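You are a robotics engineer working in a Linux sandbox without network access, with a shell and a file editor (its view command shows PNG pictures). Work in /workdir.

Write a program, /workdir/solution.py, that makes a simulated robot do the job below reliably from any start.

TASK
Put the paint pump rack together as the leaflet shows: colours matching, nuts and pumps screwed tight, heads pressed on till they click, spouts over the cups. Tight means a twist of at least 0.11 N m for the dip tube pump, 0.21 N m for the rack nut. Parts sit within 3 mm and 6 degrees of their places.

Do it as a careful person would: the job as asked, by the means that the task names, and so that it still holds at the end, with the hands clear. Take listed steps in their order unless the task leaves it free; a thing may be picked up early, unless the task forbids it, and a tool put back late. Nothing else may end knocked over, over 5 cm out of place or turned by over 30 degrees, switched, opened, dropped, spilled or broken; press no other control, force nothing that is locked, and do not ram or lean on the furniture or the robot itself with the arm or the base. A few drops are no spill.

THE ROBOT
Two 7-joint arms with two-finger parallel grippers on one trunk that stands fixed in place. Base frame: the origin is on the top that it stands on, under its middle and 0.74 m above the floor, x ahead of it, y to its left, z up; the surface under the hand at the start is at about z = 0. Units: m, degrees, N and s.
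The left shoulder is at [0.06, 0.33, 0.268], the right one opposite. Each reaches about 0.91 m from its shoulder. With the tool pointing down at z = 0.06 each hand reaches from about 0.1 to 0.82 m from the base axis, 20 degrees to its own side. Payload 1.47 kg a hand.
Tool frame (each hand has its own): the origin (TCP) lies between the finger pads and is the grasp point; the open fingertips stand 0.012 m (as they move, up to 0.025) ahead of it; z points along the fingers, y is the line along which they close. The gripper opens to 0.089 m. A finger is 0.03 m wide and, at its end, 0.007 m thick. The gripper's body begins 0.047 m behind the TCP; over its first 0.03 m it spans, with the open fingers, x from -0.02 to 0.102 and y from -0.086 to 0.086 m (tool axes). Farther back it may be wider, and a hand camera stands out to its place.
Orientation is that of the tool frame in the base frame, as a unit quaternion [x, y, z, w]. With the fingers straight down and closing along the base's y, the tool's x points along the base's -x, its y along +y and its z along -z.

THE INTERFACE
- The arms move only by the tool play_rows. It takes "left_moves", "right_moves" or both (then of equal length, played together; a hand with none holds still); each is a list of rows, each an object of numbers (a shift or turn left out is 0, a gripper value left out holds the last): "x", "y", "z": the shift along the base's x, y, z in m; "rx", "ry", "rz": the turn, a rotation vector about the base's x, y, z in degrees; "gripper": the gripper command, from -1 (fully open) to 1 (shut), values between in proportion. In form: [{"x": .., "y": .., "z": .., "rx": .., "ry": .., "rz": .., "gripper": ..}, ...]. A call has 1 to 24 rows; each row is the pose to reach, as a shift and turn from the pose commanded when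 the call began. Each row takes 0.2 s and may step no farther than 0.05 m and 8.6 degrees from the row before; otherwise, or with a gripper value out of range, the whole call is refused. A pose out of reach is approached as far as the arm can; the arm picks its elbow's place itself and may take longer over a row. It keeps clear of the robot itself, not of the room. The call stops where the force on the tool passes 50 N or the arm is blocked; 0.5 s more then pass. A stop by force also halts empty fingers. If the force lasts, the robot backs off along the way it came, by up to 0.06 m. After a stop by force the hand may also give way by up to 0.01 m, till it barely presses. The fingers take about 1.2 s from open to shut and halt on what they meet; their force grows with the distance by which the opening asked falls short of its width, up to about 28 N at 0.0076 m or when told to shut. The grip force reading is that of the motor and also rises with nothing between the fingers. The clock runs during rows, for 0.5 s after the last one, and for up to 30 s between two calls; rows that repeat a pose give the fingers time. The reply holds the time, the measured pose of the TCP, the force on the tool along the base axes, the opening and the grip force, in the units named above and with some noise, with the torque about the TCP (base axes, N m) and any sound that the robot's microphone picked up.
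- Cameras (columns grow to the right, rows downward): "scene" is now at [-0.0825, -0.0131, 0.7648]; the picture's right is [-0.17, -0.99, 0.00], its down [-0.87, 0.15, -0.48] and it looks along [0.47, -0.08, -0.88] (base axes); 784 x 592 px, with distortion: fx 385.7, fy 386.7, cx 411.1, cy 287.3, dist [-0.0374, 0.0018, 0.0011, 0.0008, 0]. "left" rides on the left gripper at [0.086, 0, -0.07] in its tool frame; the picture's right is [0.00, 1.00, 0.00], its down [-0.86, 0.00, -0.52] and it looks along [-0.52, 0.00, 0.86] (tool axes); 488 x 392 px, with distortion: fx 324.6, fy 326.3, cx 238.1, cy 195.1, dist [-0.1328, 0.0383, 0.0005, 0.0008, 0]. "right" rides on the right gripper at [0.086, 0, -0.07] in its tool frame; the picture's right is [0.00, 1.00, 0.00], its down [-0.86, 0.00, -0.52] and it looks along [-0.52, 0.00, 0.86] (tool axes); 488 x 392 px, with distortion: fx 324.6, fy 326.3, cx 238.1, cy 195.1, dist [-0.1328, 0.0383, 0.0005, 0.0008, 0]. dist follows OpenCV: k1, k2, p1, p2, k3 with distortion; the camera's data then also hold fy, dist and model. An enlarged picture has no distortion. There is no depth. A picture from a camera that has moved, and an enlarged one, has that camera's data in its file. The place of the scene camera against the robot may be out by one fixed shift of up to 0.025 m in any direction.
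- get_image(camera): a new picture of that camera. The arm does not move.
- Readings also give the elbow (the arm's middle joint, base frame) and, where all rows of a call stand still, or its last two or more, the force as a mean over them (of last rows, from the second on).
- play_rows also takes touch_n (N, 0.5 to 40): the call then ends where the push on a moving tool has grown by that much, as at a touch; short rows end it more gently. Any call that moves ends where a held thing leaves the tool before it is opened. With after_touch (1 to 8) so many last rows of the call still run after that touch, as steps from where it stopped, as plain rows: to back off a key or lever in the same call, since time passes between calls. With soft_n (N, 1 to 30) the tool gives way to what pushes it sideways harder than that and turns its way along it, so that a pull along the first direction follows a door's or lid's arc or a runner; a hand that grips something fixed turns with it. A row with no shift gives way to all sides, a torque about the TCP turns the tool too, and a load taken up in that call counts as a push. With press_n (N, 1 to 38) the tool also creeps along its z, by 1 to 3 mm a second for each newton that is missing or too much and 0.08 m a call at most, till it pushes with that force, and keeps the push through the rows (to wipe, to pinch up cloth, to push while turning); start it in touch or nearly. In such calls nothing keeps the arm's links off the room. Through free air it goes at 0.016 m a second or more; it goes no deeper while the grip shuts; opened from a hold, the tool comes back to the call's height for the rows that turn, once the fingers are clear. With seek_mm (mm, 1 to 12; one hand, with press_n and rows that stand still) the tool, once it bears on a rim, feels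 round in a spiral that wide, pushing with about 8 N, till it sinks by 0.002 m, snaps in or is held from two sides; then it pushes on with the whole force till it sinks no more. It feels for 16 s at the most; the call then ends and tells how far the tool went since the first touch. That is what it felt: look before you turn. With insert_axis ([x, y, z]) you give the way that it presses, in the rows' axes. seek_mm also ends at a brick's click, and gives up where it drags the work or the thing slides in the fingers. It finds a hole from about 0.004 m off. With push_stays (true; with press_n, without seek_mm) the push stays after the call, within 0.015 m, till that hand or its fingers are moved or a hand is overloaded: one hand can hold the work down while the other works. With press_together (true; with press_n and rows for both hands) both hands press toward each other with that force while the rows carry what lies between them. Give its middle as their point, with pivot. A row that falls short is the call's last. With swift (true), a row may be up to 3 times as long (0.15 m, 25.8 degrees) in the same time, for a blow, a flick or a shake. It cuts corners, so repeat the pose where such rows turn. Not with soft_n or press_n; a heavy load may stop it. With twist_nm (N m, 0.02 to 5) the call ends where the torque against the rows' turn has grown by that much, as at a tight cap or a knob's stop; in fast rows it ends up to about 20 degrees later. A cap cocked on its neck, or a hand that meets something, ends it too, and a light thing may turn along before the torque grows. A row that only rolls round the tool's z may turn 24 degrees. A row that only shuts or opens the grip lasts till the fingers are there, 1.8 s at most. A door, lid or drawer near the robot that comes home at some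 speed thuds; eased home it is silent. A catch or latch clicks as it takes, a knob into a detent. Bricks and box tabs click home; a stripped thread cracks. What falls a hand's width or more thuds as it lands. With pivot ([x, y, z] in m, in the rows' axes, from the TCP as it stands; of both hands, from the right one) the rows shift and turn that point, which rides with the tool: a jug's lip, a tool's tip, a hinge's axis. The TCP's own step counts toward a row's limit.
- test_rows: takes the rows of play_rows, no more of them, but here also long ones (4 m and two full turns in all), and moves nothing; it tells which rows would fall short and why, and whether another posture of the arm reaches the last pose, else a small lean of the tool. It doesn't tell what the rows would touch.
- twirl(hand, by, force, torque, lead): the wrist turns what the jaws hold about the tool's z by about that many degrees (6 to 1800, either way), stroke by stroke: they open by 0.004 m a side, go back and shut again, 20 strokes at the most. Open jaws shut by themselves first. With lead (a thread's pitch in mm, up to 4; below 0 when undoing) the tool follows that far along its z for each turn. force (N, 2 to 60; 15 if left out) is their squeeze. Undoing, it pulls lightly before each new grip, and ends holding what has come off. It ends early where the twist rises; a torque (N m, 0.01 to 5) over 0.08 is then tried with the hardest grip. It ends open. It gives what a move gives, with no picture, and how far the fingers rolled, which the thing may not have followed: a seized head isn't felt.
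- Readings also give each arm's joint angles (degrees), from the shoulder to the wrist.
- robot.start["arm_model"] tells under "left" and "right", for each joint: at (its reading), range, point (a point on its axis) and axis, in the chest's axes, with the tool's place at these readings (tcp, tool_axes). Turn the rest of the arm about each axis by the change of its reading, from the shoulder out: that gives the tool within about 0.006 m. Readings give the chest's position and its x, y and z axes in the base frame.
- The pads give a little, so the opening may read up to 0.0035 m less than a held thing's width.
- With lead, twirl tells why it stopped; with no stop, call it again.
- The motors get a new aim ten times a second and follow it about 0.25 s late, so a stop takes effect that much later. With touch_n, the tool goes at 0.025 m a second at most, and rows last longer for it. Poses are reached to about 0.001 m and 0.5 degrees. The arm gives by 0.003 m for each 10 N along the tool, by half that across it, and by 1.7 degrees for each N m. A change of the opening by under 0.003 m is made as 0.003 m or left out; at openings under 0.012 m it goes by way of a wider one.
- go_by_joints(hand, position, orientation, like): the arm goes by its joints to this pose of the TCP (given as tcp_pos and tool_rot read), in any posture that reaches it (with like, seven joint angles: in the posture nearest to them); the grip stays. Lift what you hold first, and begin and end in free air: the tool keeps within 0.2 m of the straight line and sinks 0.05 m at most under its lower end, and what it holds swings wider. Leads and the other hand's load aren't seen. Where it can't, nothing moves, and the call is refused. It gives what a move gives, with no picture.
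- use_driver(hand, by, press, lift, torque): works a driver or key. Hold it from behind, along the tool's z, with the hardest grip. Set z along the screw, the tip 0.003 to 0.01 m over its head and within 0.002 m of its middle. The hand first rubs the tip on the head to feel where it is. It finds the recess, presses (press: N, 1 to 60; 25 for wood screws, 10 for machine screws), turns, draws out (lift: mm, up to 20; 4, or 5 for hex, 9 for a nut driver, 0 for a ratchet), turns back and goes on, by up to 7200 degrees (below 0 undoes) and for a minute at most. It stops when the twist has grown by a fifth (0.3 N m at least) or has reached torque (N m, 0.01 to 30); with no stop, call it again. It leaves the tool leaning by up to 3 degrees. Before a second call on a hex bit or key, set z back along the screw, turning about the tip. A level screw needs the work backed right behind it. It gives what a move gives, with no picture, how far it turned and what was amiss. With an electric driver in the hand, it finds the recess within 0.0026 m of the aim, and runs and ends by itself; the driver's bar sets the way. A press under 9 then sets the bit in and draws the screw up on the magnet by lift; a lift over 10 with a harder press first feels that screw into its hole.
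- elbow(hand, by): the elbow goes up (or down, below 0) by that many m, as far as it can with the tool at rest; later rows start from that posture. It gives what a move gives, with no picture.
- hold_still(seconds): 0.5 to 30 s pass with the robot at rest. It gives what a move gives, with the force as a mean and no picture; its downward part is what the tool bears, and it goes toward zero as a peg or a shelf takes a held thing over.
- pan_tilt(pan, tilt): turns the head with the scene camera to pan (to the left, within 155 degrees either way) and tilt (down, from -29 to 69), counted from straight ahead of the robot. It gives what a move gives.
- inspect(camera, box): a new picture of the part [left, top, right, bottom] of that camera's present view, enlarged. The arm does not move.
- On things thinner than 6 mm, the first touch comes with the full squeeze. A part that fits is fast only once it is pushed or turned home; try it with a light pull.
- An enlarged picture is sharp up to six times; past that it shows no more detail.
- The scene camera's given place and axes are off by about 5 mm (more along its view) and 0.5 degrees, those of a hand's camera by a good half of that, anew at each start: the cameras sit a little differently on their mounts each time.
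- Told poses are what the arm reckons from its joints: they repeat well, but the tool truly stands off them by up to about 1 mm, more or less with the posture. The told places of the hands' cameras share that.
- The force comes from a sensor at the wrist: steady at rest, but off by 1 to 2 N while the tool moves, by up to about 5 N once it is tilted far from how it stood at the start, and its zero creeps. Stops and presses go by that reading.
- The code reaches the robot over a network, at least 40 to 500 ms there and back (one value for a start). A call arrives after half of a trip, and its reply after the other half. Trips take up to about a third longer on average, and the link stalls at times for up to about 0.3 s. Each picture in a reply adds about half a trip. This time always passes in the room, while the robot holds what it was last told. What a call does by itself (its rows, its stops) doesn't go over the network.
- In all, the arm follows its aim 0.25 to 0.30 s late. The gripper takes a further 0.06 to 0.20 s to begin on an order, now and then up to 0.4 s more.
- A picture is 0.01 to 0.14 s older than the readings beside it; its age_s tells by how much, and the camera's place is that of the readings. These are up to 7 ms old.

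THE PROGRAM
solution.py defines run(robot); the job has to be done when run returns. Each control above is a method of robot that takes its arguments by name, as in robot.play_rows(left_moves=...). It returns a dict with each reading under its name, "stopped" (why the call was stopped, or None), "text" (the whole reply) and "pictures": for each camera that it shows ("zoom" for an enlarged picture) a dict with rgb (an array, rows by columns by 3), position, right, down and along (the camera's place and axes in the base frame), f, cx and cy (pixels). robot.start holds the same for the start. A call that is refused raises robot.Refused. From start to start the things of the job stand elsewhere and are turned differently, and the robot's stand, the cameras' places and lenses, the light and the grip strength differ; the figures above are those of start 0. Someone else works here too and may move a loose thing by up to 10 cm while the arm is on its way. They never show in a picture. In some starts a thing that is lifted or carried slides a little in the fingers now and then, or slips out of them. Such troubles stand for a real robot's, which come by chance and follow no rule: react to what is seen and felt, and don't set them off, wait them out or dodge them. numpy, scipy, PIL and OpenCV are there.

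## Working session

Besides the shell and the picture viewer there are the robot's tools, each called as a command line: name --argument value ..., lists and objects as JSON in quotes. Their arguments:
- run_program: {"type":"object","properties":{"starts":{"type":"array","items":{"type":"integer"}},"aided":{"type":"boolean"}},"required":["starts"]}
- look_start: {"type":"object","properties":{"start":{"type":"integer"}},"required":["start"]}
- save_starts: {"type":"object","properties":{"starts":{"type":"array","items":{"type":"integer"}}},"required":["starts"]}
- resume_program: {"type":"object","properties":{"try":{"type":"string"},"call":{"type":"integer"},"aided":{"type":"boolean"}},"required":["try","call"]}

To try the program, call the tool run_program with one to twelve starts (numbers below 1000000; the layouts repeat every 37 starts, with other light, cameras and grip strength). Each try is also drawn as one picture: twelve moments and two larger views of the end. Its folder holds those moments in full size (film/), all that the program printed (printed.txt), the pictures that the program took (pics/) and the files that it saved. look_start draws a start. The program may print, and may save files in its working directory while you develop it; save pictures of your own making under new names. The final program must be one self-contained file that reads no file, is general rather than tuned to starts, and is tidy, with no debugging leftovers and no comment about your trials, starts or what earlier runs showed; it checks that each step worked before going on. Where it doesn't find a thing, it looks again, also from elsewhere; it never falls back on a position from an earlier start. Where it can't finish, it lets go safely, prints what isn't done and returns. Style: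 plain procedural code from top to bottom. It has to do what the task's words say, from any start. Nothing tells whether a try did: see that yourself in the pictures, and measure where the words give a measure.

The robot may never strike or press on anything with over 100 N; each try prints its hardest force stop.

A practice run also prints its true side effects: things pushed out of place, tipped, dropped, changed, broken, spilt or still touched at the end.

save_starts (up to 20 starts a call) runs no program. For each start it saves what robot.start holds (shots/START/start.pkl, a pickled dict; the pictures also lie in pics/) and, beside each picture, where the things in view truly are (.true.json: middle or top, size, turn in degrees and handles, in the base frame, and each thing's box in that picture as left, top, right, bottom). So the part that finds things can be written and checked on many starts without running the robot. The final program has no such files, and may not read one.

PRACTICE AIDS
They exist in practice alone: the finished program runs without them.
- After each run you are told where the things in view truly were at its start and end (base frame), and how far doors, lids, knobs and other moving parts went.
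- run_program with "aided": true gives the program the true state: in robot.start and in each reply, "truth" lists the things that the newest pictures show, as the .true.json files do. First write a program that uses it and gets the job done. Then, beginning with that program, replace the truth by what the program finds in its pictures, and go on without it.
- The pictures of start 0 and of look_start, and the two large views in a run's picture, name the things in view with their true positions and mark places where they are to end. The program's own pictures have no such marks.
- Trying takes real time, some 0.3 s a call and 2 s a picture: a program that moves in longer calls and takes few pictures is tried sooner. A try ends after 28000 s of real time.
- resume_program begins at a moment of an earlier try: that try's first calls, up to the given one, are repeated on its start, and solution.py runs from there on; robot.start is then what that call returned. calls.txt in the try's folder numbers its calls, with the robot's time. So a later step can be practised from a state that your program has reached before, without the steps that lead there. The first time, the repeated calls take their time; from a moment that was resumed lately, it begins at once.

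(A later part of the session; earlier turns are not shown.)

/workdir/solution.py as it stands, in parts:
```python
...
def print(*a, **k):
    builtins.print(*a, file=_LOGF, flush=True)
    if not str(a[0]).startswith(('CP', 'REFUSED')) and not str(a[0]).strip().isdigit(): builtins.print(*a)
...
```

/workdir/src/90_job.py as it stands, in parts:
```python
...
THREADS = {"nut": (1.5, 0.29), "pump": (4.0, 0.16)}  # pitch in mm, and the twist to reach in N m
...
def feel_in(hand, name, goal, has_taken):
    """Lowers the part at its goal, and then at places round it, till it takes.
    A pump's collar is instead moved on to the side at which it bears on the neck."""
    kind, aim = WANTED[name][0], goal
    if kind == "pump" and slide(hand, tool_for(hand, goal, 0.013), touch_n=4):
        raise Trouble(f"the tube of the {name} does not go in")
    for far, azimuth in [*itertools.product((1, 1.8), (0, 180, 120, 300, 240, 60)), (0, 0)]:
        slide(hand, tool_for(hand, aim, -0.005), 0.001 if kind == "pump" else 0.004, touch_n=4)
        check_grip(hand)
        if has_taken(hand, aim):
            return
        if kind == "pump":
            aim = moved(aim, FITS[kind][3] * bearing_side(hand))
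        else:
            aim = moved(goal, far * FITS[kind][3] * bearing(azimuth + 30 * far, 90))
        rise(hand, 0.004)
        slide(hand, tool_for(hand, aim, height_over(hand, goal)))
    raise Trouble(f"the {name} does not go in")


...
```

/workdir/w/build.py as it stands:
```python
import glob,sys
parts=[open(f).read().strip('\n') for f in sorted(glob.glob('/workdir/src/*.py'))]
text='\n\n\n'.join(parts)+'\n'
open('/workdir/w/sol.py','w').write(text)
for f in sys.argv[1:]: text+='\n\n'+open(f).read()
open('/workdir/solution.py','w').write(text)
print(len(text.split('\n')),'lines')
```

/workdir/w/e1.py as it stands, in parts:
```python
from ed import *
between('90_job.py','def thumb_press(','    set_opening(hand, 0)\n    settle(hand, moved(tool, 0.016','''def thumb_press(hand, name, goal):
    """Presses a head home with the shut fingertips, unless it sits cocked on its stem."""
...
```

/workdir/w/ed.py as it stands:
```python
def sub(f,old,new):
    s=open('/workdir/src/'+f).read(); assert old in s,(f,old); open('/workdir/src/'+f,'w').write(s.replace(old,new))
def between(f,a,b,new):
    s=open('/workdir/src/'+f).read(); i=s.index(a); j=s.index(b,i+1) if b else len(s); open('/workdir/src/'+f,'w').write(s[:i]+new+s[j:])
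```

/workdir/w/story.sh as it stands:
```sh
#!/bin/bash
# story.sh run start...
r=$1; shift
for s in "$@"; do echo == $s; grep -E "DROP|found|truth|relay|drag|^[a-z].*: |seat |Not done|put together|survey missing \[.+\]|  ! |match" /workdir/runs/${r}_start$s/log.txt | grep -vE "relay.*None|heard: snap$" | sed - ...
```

run_program --starts '[641,642,643,644,646,647,648,651,652,653]'

```text
start 641: the program ran to its end; ended at 1630 s after 853 calls; force stops 0; side effects: none; picture: runs/057_start641/film.png
truly, at the start (base frame, m): pump rack base middle [0.397, 0.266, 0.066], turned -93.0 degrees; square bottle middle [0.148, 0.483, 0.061], turned -171.0 degrees; drip cup middle [0.38, 0.634, 0.02], turned -173.0 degrees; square bottle middle [0.525, 0.62, 0.061], turned 109.0 degrees; drip cup middle [0.416, 0.725, 0.02], turned 123.0 degrees; square bottle middle [0.411, 0.523, 0.061], turned 32.0 degrees; drip cup middle [0.19, 0.211, 0.02], turned 77.0 degrees; neck plate middle [0.264, 0.25, 0.004], turned -90.0 degrees; dip tube pump middle [0.494, -0.142, 0.019], turned -58.0 degrees; pump head middle [0.266, -0.212, 0.014], turned -60.0 degrees; dip tube pump middle [0.342, 0.073, 0.019], turned -168.0 degrees; pump head middle [0.218, -0.026, 0.014], turned 9.0 degrees; dip tube pump middle [0.151, -0.067, 0.015], turned -108.0 degrees; pump head middle [0.314, -0.065, 0.014], turned -90.0 degrees; rack nut middle [0.266, 0.632, 0.01], turned 105.0 degrees; rack nut middle [0.185, 0.136, 0.01], turned -63.0 degrees
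truly, at the end (base frame, m): pump rack base middle [0.397, 0.267, 0.066], turned -93.0 degrees; square bottle middle [0.426, 0.351, 0.078], turned 177.0 degrees; drip cup middle [0.363, 0.269, 0.037], turned 123.0 degrees; square bottle middle [0.421, 0.265, 0.078], turned 88.0 degrees; drip cup middle [0.359, 0.184, 0.037], turned -106.0 degrees; square bottle middle [0.416, 0.181, 0.078], turned -2.0 degrees; drip cup middle [0.368, 0.354, 0.037], turned 14.0 degrees; neck plate middle [0.421, 0.265, 0.118], turned 87.0 degrees; dip tube pump middle [0.426, 0.351, 0.102], turned -147.0 degrees; pump head middle [0.403, 0.352, 0.174], turned -94.0 degrees; dip tube pump middle [0.421, 0.265, 0.102], turned -106.0 degrees; pump head middle [0.398, 0.266, 0.174], turned -92.0 degrees; dip tube pump middle [0.416, 0.181, 0.102], turned 180.0 degrees; pump head middle [0.393, 0.182, 0.175], turned -94.0 degrees; rack nut middle [0.43, 0.415, 0.132], turned 178.0 degrees; rack nut middle [0.412, 0.115, 0.132], turned -161.0 degrees
The rack is put together.

start 642: the program ran to its end; ended at 1690 s after 892 calls; force stops 0; side effects: none; picture: runs/057_start642/film.png
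truly, at the start (base frame, m): pump rack base middle [0.424, 0.039, 0.066], turned -91.0 degrees; square bottle middle [0.555, 0.555, 0.061], turned 150.0 degrees; drip cup middle [0.322, 0.491, 0.02], turned 159.0 degrees; square bottle middle [0.365, 0.327, 0.061], turned -8.0 degrees; drip cup middle [0.185, 0.351, 0.02], turned 123.0 degrees; square bottle middle [0.242, 0.523, 0.061], turned -93.0 degrees; drip cup middle [0.572, 0.451, 0.02], turned -59.0 degrees; neck plate middle [0.171, 0.042, 0.004], turned 116.0 degrees; dip tube pump middle [0.531, -0.266, 0.019], turned -30.0 degrees; pump head middle [0.309, -0.316, 0.014], turned 5.0 degrees; dip tube pump middle [0.52, -0.384, 0.015], turned 101.0 degrees; pump head middle [0.301, -0.446, 0.014], turned -92.0 degrees; dip tube pump middle [0.374, -0.218, 0.019], turned 5.0 degrees; pump head middle [0.105, -0.19, 0.014], turned -174.0 degrees; rack nut middle [0.499, 0.391, 0.01], turned -68.0 degrees; rack nut middle [0.222, -0.157, 0.01], turned -138.0 degrees
truly, at the end (base frame, m): pump rack base middle [0.424, 0.038, 0.066], turned -91.0 degrees; square bottle middle [0.449, 0.123, 0.078], turned 180.0 degrees; drip cup middle [0.389, 0.039, 0.037], turned -52.0 degrees; square bottle middle [0.447, 0.038, 0.078], turned 0.0 degrees; drip cup middle [0.389, -0.046, 0.037], turned -73.0 degrees; square bottle middle [0.446, -0.047, 0.078], turned -180.0 degrees; drip cup middle [0.391, 0.123, 0.037], turned -120.0 degrees; neck plate middle [0.447, 0.037, 0.118], turned 89.0 degrees; dip tube pump middle [0.449, 0.123, 0.102], turned 118.0 degrees; pump head middle [0.425, 0.123, 0.173], turned -90.0 degrees; dip tube pump middle [0.447, 0.038, 0.102], turned 3.0 degrees; pump head middle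 [0.424, 0.038, 0.173], turned -91.0 degrees; dip tube pump middle [0.446, -0.047, 0.102], turned 91.0 degrees; pump head middle [0.423, -0.047, 0.174], turned -91.0 degrees; rack nut middle [0.445, -0.112, 0.132], turned 8.0 degrees; rack nut middle [0.45, 0.188, 0.132], turned 39.0 degrees
The rack is put together.

start 643: the program ran to its end; ended at 2388 s after 1226 calls; force stops 0; side effects: none; picture: runs/057_start643/film.png
truly, at the start (base frame, m): pump rack base middle [0.362, 0.113, 0.066], turned -90.0 degrees; square bottle middle [0.412, 0.495, 0.061], turned -46.0 degrees; drip cup middle [0.285, 0.574, 0.02], turned 92.0 degrees; drip cup middle [0.419, 0.41, 0.02], turned 134.0 degrees; square bottle middle [0.181, 0.327, 0.061], turned 136.0 degrees; drip cup middle [0.323, 0.413, 0.02], turned 126.0 degrees; neck plate middle [0.219, 0.022, 0.004], turned -90.0 degrees; dip tube pump middle [0.579, -0.246, 0.019], turned 5.0 degrees; pump head middle [0.276, -0.251, 0.014], turned -115.0 degrees; dip tube pump middle [0.576, -0.333, 0.015], turned -48.0 degrees; pump head middle [0.1, 0.095, 0.014], turned 115.0 degrees; dip tube pump middle [0.349, -0.363, 0.015], turned -57.0 degrees; pump head middle [0.319, -0.158, 0.014], turned -19.0 degrees; rack nut middle [0.092, -0.063, 0.01], turned -111.0 degrees; drying stand middle [0.481, -0.25, 0.054], turned -108.0 degrees; leaflet middle [0.607, 0.155, 0.133], turned -86.0 degrees
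truly, at the end (base frame, m): pump rack base middle [0.36, 0.113, 0.066], turned -89.0 degrees; square bottle middle [0.383, 0.199, 0.078], turned -179.0 degrees; drip cup middle [0.326, 0.113, 0.037], turned -132.0 degrees; square bottle middle [0.383, 0.113, 0.078], turned 91.0 degrees; drip cup middle [0.326, 0.028, 0.037], turned -18.0 degrees; square bottle middle [0.384, 0.029, 0.078], turned 91.0 degrees; drip cup middle [0.325, 0.198, 0.037], turned 81.0 degrees; neck plate middle [0.384, 0.113, 0.118], turned -90.0 degrees; dip tube pump middle [0.383, 0.199, 0.102], turned -26.0 degrees; pump head middle [0.36, 0.199, 0.174], turned -90.0 degrees; dip tube pump middle [0.383, 0.113, 0.102], turned 92.0 degrees; pump head middle [0.36, 0.113, 0.174], turned -90.0 degrees; dip tube pump middle [0.384, 0.029, 0.102], turned 82.0 degrees; pump head middle [0.361, 0.028, 0.173], turned -89.0 degrees; rack nut middle [0.382, 0.264, 0.132], turned 47.0 degrees; rack nut middle [0.386, -0.036, 0.132], turned 2.0 degrees
blue bottle: the fingers do not get round the blue bottle
plate: the plate is not between the fingers as it should be
nut 1: the left arm was stopped: stopped (left hand): the held thing left the tool; the commanded pose is now the measured one
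nut 1: the fingers do not get round the nut 1
cup 1: the cup 1 is not between the fingers as it should be
The rack is put together.

start 644: the program ran to its end; ended at 1713 s after 808 calls; force stops 0; side effects: none; picture: runs/057_start644/film.png
truly, at the start (base frame, m): pump rack base middle [0.414, -0.113, 0.066], turned -94.0 degrees; square bottle middle [0.247, 0.239, 0.061], turned 26.0 degrees; drip cup middle [0.469, 0.123, 0.02], turned -2.0 degrees; square bottle middle [0.52, 0.206, 0.061], turned -137.0 degrees; drip cup middle [0.195, -0.172, 0.02], turned -131.0 degrees; square bottle middle [0.27, 0.07, 0.061], turned 93.0 degrees; drip cup middle [0.168, 0.126, 0.02], turned -135.0 degrees; neck plate middle [0.27, -0.163, 0.004], turned -90.0 degrees; dip tube pump middle [0.111, -0.197, 0.015], turned -40.0 degrees; dip tube pump middle [0.542, -0.369, 0.015], turned 159.0 degrees; pump head middle [0.343, -0.391, 0.014], turned 19.0 degrees; dip tube pump middle [0.446, -0.557, 0.015], turned -71.0 degrees; pump head middle [0.343, -0.588, 0.014], turned 56.0 degrees; rack nut middle [0.162, 0.001, 0.01], turned -82.0 degrees; rack nut middle [0.122, -0.1, 0.01], turned -91.0 degrees; drying stand middle [0.464, -0.435, 0.054], turned -84.0 degrees
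truly, at the end (base frame, m): pump rack base middle [0.413, -0.113, 0.066], turned -94.0 degrees; square bottle middle [0.442, -0.029, 0.078], turned -3.0 degrees; drip cup middle [0.384, -0.026, 0.037], turned 70.0 degrees; square bottle middle [0.436, -0.115, 0.078], turned -93.0 degrees; drip cup middle [0.379, -0.11, 0.037], turned 120.0 degrees; square bottle middle [0.431, -0.199, 0.078], turned 87.0 degrees; drip cup middle [0.374, -0.196, 0.037], turned 100.0 degrees; neck plate middle [0.437, -0.114, 0.118], turned -93.0 degrees; dip tube pump middle [0.442, -0.029, 0.102], turned -66.0 degrees; pump head middle [0.419, -0.027, 0.174], turned -94.0 degrees; dip tube pump middle [0.436, -0.115, 0.102], turned 124.0 degrees; pump head middle [0.413, -0.113, 0.173], turned -94.0 degrees; dip tube pump middle [0.431, -0.199, 0.102], turned -81.0 degrees; pump head middle [0.408, -0.198, 0.173], turned -93.0 degrees; rack nut middle [0.446, 0.036, 0.132], turned 116.0 degrees; rack nut middle [0.428, -0.264, 0.132], turned -43.0 degrees
The rack is put together.

start 646: the program ran to its end; ended at 1572 s after 823 calls; force stops 0; side effects: none; picture: runs/057_start646/film.png
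truly, at the start (base frame, m): pump rack base middle [0.394, 0.045, 0.066], turned -93.0 degrees; square bottle middle [0.582, 0.388, 0.061], turned -16.0 degrees; drip cup middle [0.326, 0.432, 0.02], turned 159.0 degrees; square bottle middle [0.225, 0.233, 0.061], turned 120.0 degrees; drip cup middle [0.27, 0.364, 0.02], turned 172.0 degrees; square bottle middle [0.398, 0.525, 0.061], turned 60.0 degrees; drip cup middle [0.463, 0.319, 0.02], turned -170.0 degrees; neck plate middle [0.275, -0.023, 0.004], turned -89.0 degrees; dip tube pump middle [0.135, -0.157, 0.019], turned -156.0 degrees; pump head middle [0.32, -0.322, 0.014], turned -93.0 degrees; dip tube pump middle [0.313, -0.2, 0.015], turned -57.0 degrees; pump head middle [0.219, -0.392, 0.014], turned -101.0 degrees; dip tube pump middle [0.177, -0.249, 0.015], turned -21.0 degrees; pump head middle [0.275, -0.272, 0.014], turned -90.0 degrees; rack nut middle [0.4, 0.291, 0.01], turned 56.0 degrees; rack nut middle [0.117, 0.016, 0.01], turned -128.0 degrees
truly, at the end (base frame, m): pump rack base middle [0.394, 0.045, 0.066], turned -93.0 degrees; square bottle middle [0.422, 0.128, 0.078], turned -92.0 degrees; drip cup middle [0.356, -0.038, 0.037], turned -54.0 degrees; square bottle middle [0.418, 0.044, 0.078], turned 178.0 degrees; drip cup middle [0.364, 0.132, 0.037], turned 140.0 degrees; square bottle middle [0.414, -0.041, 0.078], turned -91.0 degrees; drip cup middle [0.36, 0.046, 0.037], turned 1.0 degrees; neck plate middle [0.418, 0.044, 0.118], turned -92.0 degrees; dip tube pump middle [0.422, 0.128, 0.102], turned -119.0 degrees; pump head middle [0.398, 0.13, 0.173], turned -93.0 degrees; dip tube pump middle [0.418, 0.044, 0.102], turned -13.0 degrees; pump head middle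 [0.395, 0.045, 0.174], turned -93.0 degrees; dip tube pump middle [0.414, -0.041, 0.102], turned 99.0 degrees; pump head middle [0.391, -0.04, 0.174], turned -93.0 degrees; rack nut middle [0.425, 0.194, 0.132], turned -71.0 degrees; rack nut middle [0.411, -0.106, 0.132], turned -31.0 degrees
The rack is put together.

start 647: the program ran to its end; ended at 1658 s after 770 calls; force stops 0; side effects: none; picture: runs/057_start647/film.png
truly, at the start (base frame, m): pump rack base middle [0.411, -0.054, 0.066], turned -87.0 degrees; square bottle middle [0.331, 0.363, 0.061], turned -5.0 degrees; drip cup middle [0.136, 0.267, 0.02], turned -18.0 degrees; square bottle middle [0.347, 0.252, 0.061], turned 54.0 degrees; drip cup middle [0.208, 0.214, 0.02], turned -156.0 degrees; square bottle middle [0.237, 0.385, 0.061], turned -117.0 degrees; drip cup middle [0.46, 0.198, 0.02], turned 146.0 degrees; neck plate middle [0.279, -0.057, 0.004], turned -92.0 degrees; dip tube pump middle [0.577, -0.432, 0.019], turned 137.0 degrees; pump head middle [0.2, -0.317, 0.014], turned 177.0 degrees; dip tube pump middle [0.347, -0.445, 0.015], turned -139.0 degrees; pump head middle [0.172, -0.129, 0.014], turned -14.0 degrees; dip tube pump middle [0.285, -0.502, 0.019], turned 119.0 degrees; pump head middle [0.347, -0.522, 0.014], turned 0.0 degrees; rack nut middle [0.301, 0.176, 0.01], turned -13.0 degrees; rack nut middle [0.208, -0.04, 0.01], turned -154.0 degrees
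truly, at the end (base frame, m): pump rack base middle [0.41, -0.054, 0.066], turned -87.0 degrees; square bottle middle [0.43, 0.032, 0.078], turned -87.0 degrees; drip cup middle [0.376, -0.056, 0.037], turned -152.0 degrees; square bottle middle [0.434, -0.053, 0.078], turned 3.0 degrees; drip cup middle [0.372, 0.029, 0.037], turned -48.0 degrees; square bottle middle [0.439, -0.138, 0.078], turned -177.0 degrees; drip cup middle [0.38, -0.141, 0.037], turned 28.0 degrees; neck plate middle [0.434, -0.053, 0.118], turned -87.0 degrees; dip tube pump middle [0.43, 0.032, 0.102], turned -67.0 degrees; pump head middle [0.407, 0.031, 0.174], turned -87.0 degrees; dip tube pump middle [0.434, -0.053, 0.102], turned -123.0 degrees; pump head middle [0.411, -0.054, 0.173], turned -87.0 degrees; dip tube pump middle [0.439, -0.138, 0.102], turned -160.0 degrees; pump head middle [0.416, -0.139, 0.174], turned -88.0 degrees; rack nut middle [0.441, -0.203, 0.132], turned 67.0 degrees; rack nut middle [0.427, 0.097, 0.132], turned 13.0 degrees
The rack is put together.

start 648: the program ran to its end; ended at 1553 s after 839 calls; force stops 1, the hardest at 50 N; side effects: none; picture: runs/057_start648/film.png
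truly, at the start (base frame, m): pump rack base middle [0.362, 0.12, 0.066], turned -83.0 degrees; square bottle middle [0.457, 0.564, 0.061], turned 78.0 degrees; drip cup middle [0.245, 0.587, 0.02], turned -180.0 degrees; square bottle middle [0.458, 0.403, 0.061], turned 8.0 degrees; square bottle middle [0.293, 0.462, 0.061], turned -40.0 degrees; drip cup middle [0.301, 0.367, 0.02], turned 151.0 degrees; neck plate middle [0.185, 0.146, 0.004], turned -75.0 degrees; dip tube pump middle [0.319, -0.379, 0.019], turned -46.0 degrees; pump head middle [0.501, -0.203, 0.014], turned 81.0 degrees; dip tube pump middle [0.24, -0.196, 0.019], turned 15.0 degrees; pump head middle [0.262, -0.283, 0.014], turned 54.0 degrees; dip tube pump middle [0.098, -0.123, 0.015], turned 23.0 degrees; pump head middle [0.063, -0.232, 0.014], turned -65.0 degrees; rack nut middle [0.211, 0.36, 0.01], turned 123.0 degrees; rack nut middle [0.259, -0.375, 0.01], turned 99.0 degrees; leaflet middle [0.614, 0.15, 0.133], turned -92.0 degrees
truly, at the end (base frame, m): pump rack base middle [0.362, 0.12, 0.066], turned -83.0 degrees; square bottle middle [0.376, 0.207, 0.078], turned 6.0 degrees; drip cup middle [0.318, 0.2, 0.037], turned -38.0 degrees; square bottle middle [0.386, 0.122, 0.078], turned -83.0 degrees; drip cup middle [0.338, 0.031, 0.037], turned -110.0 degrees; square bottle middle [0.397, 0.038, 0.078], turned -82.0 degrees; drip cup middle [0.328, 0.116, 0.037], turned -22.0 degrees; neck plate middle [0.386, 0.122, 0.118], turned -83.0 degrees; dip tube pump middle [0.376, 0.207, 0.102], turned 40.0 degrees; pump head middle [0.353, 0.204, 0.174], turned -83.0 degrees; dip tube pump middle [0.386, 0.122, 0.102], turned 126.0 degrees; pump head middle [0.363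, 0.119, 0.174], turned -83.0 degrees; dip tube pump middle [0.397, 0.038, 0.102], turned -21.0 degrees; pump head middle [0.374, 0.036, 0.173], turned -83.0 degrees; rack nut middle [0.404, -0.026, 0.132], turned 151.0 degrees; rack nut middle [0.368, 0.272, 0.132], turned 5.0 degrees
The rack is put together.

start 651: the program ran to its end; ended at 1732 s after 853 calls; force stops 0; side effects: none; picture: runs/057_start651/film.png
truly, at the start (base frame, m): pump rack base middle [0.397, -0.243, 0.066], turned -87.0 degrees; square bottle middle [0.534, -0.002, 0.061], turned -68.0 degrees; drip cup middle [0.385, 0.173, 0.02], turned 57.0 degrees; square bottle middle [0.466, 0.171, 0.061], turned -27.0 degrees; drip cup middle [0.433, -0.005, 0.02], turned -79.0 degrees; square bottle middle [0.139, 0.004, 0.061], turned -50.0 degrees; drip cup middle [0.36, 0.045, 0.02], turned -158.0 degrees; neck plate middle [0.21, -0.316, 0.004], turned 90.0 degrees; dip tube pump middle [0.299, -0.322, 0.015], turned 42.0 degrees; pump head middle [0.314, -0.6, 0.014], turned 156.0 degrees; dip tube pump middle [0.293, -0.431, 0.015], turned 6.0 degrees; dip tube pump middle [0.544, -0.59, 0.015], turned -63.0 degrees; rack nut middle [0.247, 0.088, 0.01], turned 85.0 degrees; rack nut middle [0.525, -0.675, 0.01], turned 96.0 degrees; drying stand middle [0.424, -0.565, 0.054], turned -90.0 degrees; leaflet middle [0.619, -0.304, 0.133], turned -86.0 degrees
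truly, at the end (base frame, m): pump rack base middle [0.396, -0.243, 0.066], turned -87.0 degrees; square bottle middle [0.416, -0.157, 0.078], turned -177.0 degrees; drip cup middle [0.363, -0.245, 0.037], turned -90.0 degrees; square bottle middle [0.421, -0.242, 0.078], turned 4.0 degrees; drip cup middle [0.358, -0.16, 0.037], turned 87.0 degrees; square bottle middle [0.425, -0.326, 0.078], turned -176.0 degrees; drip cup middle [0.367, -0.33, 0.037], turned 146.0 degrees; neck plate middle [0.421, -0.242, 0.118], turned 93.0 degrees; dip tube pump middle [0.416, -0.157, 0.102], turned -142.0 degrees; pump head middle [0.393, -0.158, 0.173], turned -87.0 degrees; dip tube pump middle [0.421, -0.242, 0.102], turned -33.0 degrees; pump head middle [0.398, -0.243, 0.173], turned -87.0 degrees; dip tube pump middle [0.425, -0.326, 0.102], turned 157.0 degrees; pump head middle [0.403, -0.328, 0.175], turned -87.0 degrees; rack nut middle [0.412, -0.092, 0.132], turned 178.0 degrees; rack nut middle [0.429, -0.392, 0.132], turned -143.0 degrees
plate: the left arm cannot go there: it found no way there; nothing moved
red pump: the fingers do not get round the red pump
The rack is put together.

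start 652: the program ran to its end; ended at 1736 s after 833 calls; force stops 0; side effects: none; picture: runs/057_start652/film.png
truly, at the start (base frame, m): pump rack base middle [0.426, 0.058, 0.066], turned -93.0 degrees; square bottle middle [0.396, 0.4, 0.061], turned -65.0 degrees; drip cup middle [0.175, 0.24, 0.02], turned -102.0 degrees; square bottle middle [0.213, 0.319, 0.061], turned 141.0 degrees; drip cup middle [0.526, 0.347, 0.02], turned -124.0 degrees; square bottle middle [0.243, 0.514, 0.061], turned 114.0 degrees; drip cup middle [0.431, 0.287, 0.02], turned -84.0 degrees; neck plate middle [0.264, 0.05, 0.004], turned -90.0 degrees; dip tube pump middle [0.308, -0.137, 0.019], turned -38.0 degrees; pump head middle [0.518, -0.431, 0.014], turned 66.0 degrees; dip tube pump middle [0.228, -0.38, 0.015], turned -161.0 degrees; pump head middle [0.622, -0.205, 0.014], turned -5.0 degrees; dip tube pump middle [0.197, -0.269, 0.015], turned -27.0 degrees; pump head middle [0.189, 0.083, 0.014], turned 16.0 degrees; rack nut middle [0.298, 0.27, 0.01], turned -29.0 degrees; rack nut middle [0.171, -0.202, 0.01], turned 72.0 degrees
truly, at the end (base frame, m): pump rack base middle [0.426, 0.058, 0.066], turned -93.0 degrees; square bottle middle [0.454, 0.141, 0.078], turned 178.0 degrees; drip cup middle [0.392, 0.059, 0.037], turned 46.0 degrees; square bottle middle [0.45, 0.056, 0.078], turned 88.0 degrees; drip cup middle [0.388, -0.026, 0.037], turned 53.0 degrees; square bottle middle [0.446, -0.028, 0.078], turned -2.0 degrees; drip cup middle [0.396, 0.144, 0.037], turned -72.0 degrees; neck plate middle [0.45, 0.056, 0.118], turned -93.0 degrees; dip tube pump middle [0.454, 0.141, 0.102], turned -59.0 degrees; pump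 head middle [0.431, 0.142, 0.174], turned -92.0 degrees; dip tube pump middle [0.45, 0.056, 0.102], turned 164.0 degrees; pump head middle [0.427, 0.057, 0.174], turned -93.0 degrees; dip tube pump middle [0.446, -0.028, 0.102], turned 126.0 degrees; pump head middle [0.423, -0.027, 0.174], turned -93.0 degrees; rack nut middle [0.443, -0.093, 0.132], turned 0.0 degrees; rack nut middle [0.457, 0.206, 0.132], turned -114.0 degrees
The rack is put together.

start 653: the program ran to its end; ended at 1580 s after 837 calls; force stops 0; side effects: none; picture: runs/057_start653/film.png
truly, at the start (base frame, m): pump rack base middle [0.418, -0.009, 0.066], turned -95.0 degrees; square bottle middle [0.063, 0.123, 0.061], turned 117.0 degrees; drip cup middle [0.142, 0.149, 0.02], turned 22.0 degrees; square bottle middle [0.58, 0.315, 0.061], turned -75.0 degrees; drip cup middle [0.11, -0.01, 0.02], turned 95.0 degrees; square bottle middle [0.225, 0.279, 0.061], turned 69.0 degrees; drip cup middle [0.139, 0.063, 0.02], turned 12.0 degrees; neck plate middle [0.267, -0.052, 0.004], turned -96.0 degrees; dip tube pump middle [0.247, -0.418, 0.019], turned 76.0 degrees; pump head middle [0.057, -0.144, 0.014], turned -41.0 degrees; dip tube pump middle [0.398, -0.322, 0.019], turned 22.0 degrees; pump head middle [0.229, -0.343, 0.014], turned 152.0 degrees; dip tube pump middle [0.225, -0.079, 0.027], turned 179.0 degrees; pump head middle [0.143, -0.137, 0.014], turned -148.0 degrees; rack nut middle [0.377, 0.286, 0.01], turned -133.0 degrees; rack nut middle [0.436, -0.534, 0.01], turned 38.0 degrees
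truly, at the end (base frame, m): pump rack base middle [0.419, -0.011, 0.066], turned -95.0 degrees; square bottle middle [0.45, 0.072, 0.078], turned -4.0 degrees; drip cup middle [0.385, -0.008, 0.037], turned 17.0 degrees; square bottle middle [0.442, -0.013, 0.078], turned 175.0 degrees; drip cup middle [0.392, 0.077, 0.037], turned -90.0 degrees; square bottle middle [0.435, -0.098, 0.078], turned 85.0 degrees; drip cup middle [0.378, -0.093, 0.037], turned 97.0 degrees; neck plate middle [0.443, -0.014, 0.118], turned -94.0 degrees; dip tube pump middle [0.45, 0.072, 0.102], turned -172.0 degrees; pump head middle [0.427, 0.074, 0.174], turned -94.0 degrees; dip tube pump middle [0.442, -0.013, 0.102], turned 176.0 degrees; pump head middle [0.419, -0.011, 0.174], turned -95.0 degrees; dip tube pump middle [0.435, -0.098, 0.102], turned -139.0 degrees; pump head middle [0.412, -0.096, 0.174], turned -94.0 degrees; rack nut middle [0.455, 0.137, 0.132], turned 43.0 degrees; rack nut middle [0.431, -0.162, 0.132], turned -150.0 degrees
The rack is put together.
```

```bash
cd /workdir/w; grep -B7 -A5 -m1 "hardest at" ../runs/057_start648/log.txt | cut -c1-230; ./story.sh 057 643 651 | grep -v "match\|SEAT" | cut -c1-125 | head -60
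```

```text
   527  plan nut 2 relay z 0.000 tilt 0 ('left', 5.1, 0.014, 0.03, 'lean', 15, 'way', [-0.021, 0.021, 0.03]) cpu 3.0
   545   recheck stand True ([-2.1, -0.7, 0.0], [-0.0, -0.0, -0.0])
   564   set_down nut 2
   568   hold 0.63 ([0.5, 0.3, -0.1], [-0.1, 0.1, -0.0]) w 0.0303
   580  plan nut 2  ('left', 1.1, 0.014, 0.03, 'lean', 0, 'way', [0.0, 0.0, 0.03]) cpu 0.2
   606   hold 0.67 ([0.1, -0.3, -0.3], [-0.1, 0.1, 0.0]) w 0.0289
   612   hold 0.65 ([-0.2, -0.2, 0.5], [-0.1, 0.0, -0.0]) w 0.0289
   616   ! play_rows stops so far: 1, the hardest at 50 N | stopped in row 3 (left hand): the force on the tool passed its limit at 50 N (the readings are from after the stop); the commanded pose is now the measured one
   616   is_down True [-1.0, 0.1, -0.2] F [-0.4, -0.6, -0.2] w 0.0289 
   618   ! play_rows stops so far: 1, the hardest at 50 N
   622   ! play_rows stops so far: 1, the hardest at 50 N
   626   ! play_rows stops so far: 1, the hardest at 50 N
   626    roll 270 sank 1.40 j7 137
== 643
 272 ! play_rows right hand out of reach, approached as far as the arm can: row 1 (row 1: the arm would meet the robot's body
 272 ! play_rows right hand out of reach, approached as far as the arm can: row 1 (row 1: the arm would meet the robot's body
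blue bottle: the fingers do not get round the blue bottle
 349 ! play_rows heard: thud | stopped in row 4 (left hand): the held thing left the tool
plate: the plate is not between the fingers as it should be
 416 found plate [ 0.221 0.02 -0. ] [-0.01 0. 1. ]
 479 plan nut 1 relay z 0.000 tilt 0 ('left', 1.0, 0.014, 0.03, 'lean', 30)
 518 ! go_by_joints heard: thud | stopped (left hand): the held thing left the tool
nut 1: the left arm was stopped: stopped (left hand): the held thing left the tool
 701 found nut 1 [0.194 0.199 0.005] [-0.54 0.44 0.72]
 701 plan nut 1 relay z 0.000 tilt 0 ('right', 3.1, 0.014, 0.03, 'lean', 45)
 843 found nut 1 [0.201 0.054 0.013] [0.9 0.44 0.02]
 843 plan nut 1 relay z 0.018 tilt 0 ('left', 5.2, 0.014, 0.03, 'lean', 60)
 913 ! in row 1 (left hand): touch
nut 1: the fingers do not get round the nut 1
 1384 plan red pump relay z 0.019 tilt 90 ('right', 4.5, 0.014, 0.038, 'lean', 90, 'way', [0.021, 0.021, 0.03])
REFUSED go_by_joints it found no way there; nothing moved
 1871 ! in row 3 (left hand): the held thing left the tool
cup 1: the cup 1 is not between the fingers as it should be
 1924 found cup 1 [0.501 0.414 0.017] [0.85 0.51 0.11]
 1924 plan cup 1 relay z 0.000 tilt 0 ('left', 3.5, 0.014, 0.038, 'lean', 60)
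 2201 plan yellow head relay z 0.000 tilt 0 ('right', 1.0, 0.014, 0.029, 'lean', 15)
The rack is put together.
== 651
REFUSED go_by_joints it found no way there; nothing moved
REFUSED go_by_joints it found no way there; nothing moved
REFUSED go_by_joints it found no way there; nothing moved
REFUSED go_by_joints it found no way there; nothing moved
plate: the left arm cannot go there: it found no way there; nothing moved
 799 plan red pump relay z 0.019 tilt 90 ('left', 3.8, 0.014, 0.016, 'lean', 135)
 839 ! in row 1 (left hand): touch
red pump: the fingers do not get round the red pump
 842 plan red pump relay z 0.019 tilt 90 ('right', 4.7, 0.014, 0.016, 'lean', 60)
REFUSED go_by_joints it found no way there; nothing moved
 1559 plan yellow head relay z 0.000 tilt 0 ('right', 1.5, 0.014, 0.029, 'lean', 45)
The rack is put together.
```

```bash
cd /workdir/w; python3 - <<'E'
from ed import *
sub('90_job.py','0.001 if kind == "pump" else 0.004, touch_n=4)','0.001 if kind in THREADS else 0.004, touch_n=4)')
E
python3 build.py; cd ..; awk 'length>100 {print FILENAME": "FNR}' solution.py; grep -n "print(\|open(\|pickle\|import " solution.py; python3 - <<'E'
import ast,builtins
t=ast.parse(open('/workdir/solution.py').read())
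defined={n.name for n in t.body if isinstance(n,(ast.FunctionDef,ast.ClassDef))}
consts={x.id for n in t.body if isinstance(n,ast.Assign) for tg in n.targets for x in ast.walk(tg) if isinstance(x,ast.Name)}
used={x.id for x in ast.walk(t) if isinstance(x,ast.Name) and isinstance(x.ctx,ast.Load)}
stored={x.id for x in ast.walk(t) if isinstance(x,ast.Name) and isinstance(x.ctx,ast.Store)}|{a.arg for x in ast.walk(t) if isinstance(x,ast.arguments) for a in x.args+x.kwonlyargs+[y for y in (x.vararg,x.kwarg) if y]}
print('unused',(defined|consts)-used); print('undefined',used-defined-stored-set(dir(builtins)))
E
```

```text
2382 lines
7:import contextlib
8:import functools
9:import itertools
11:import cv2
12:import numpy as np
13:from scipy.spatial.transform import Rotation
2351:            print(f"{name}: {trouble}")
2378:        print(trouble)
2381:    print(f"Not done: {', '.join(missing())}." if missing() else "The rack is put together.")
unused {'run'}
undefined {'functools', 'itertools', 'np', 'refusal', 'contextlib', 'Rotation', 'cv2', 'trouble'}
```

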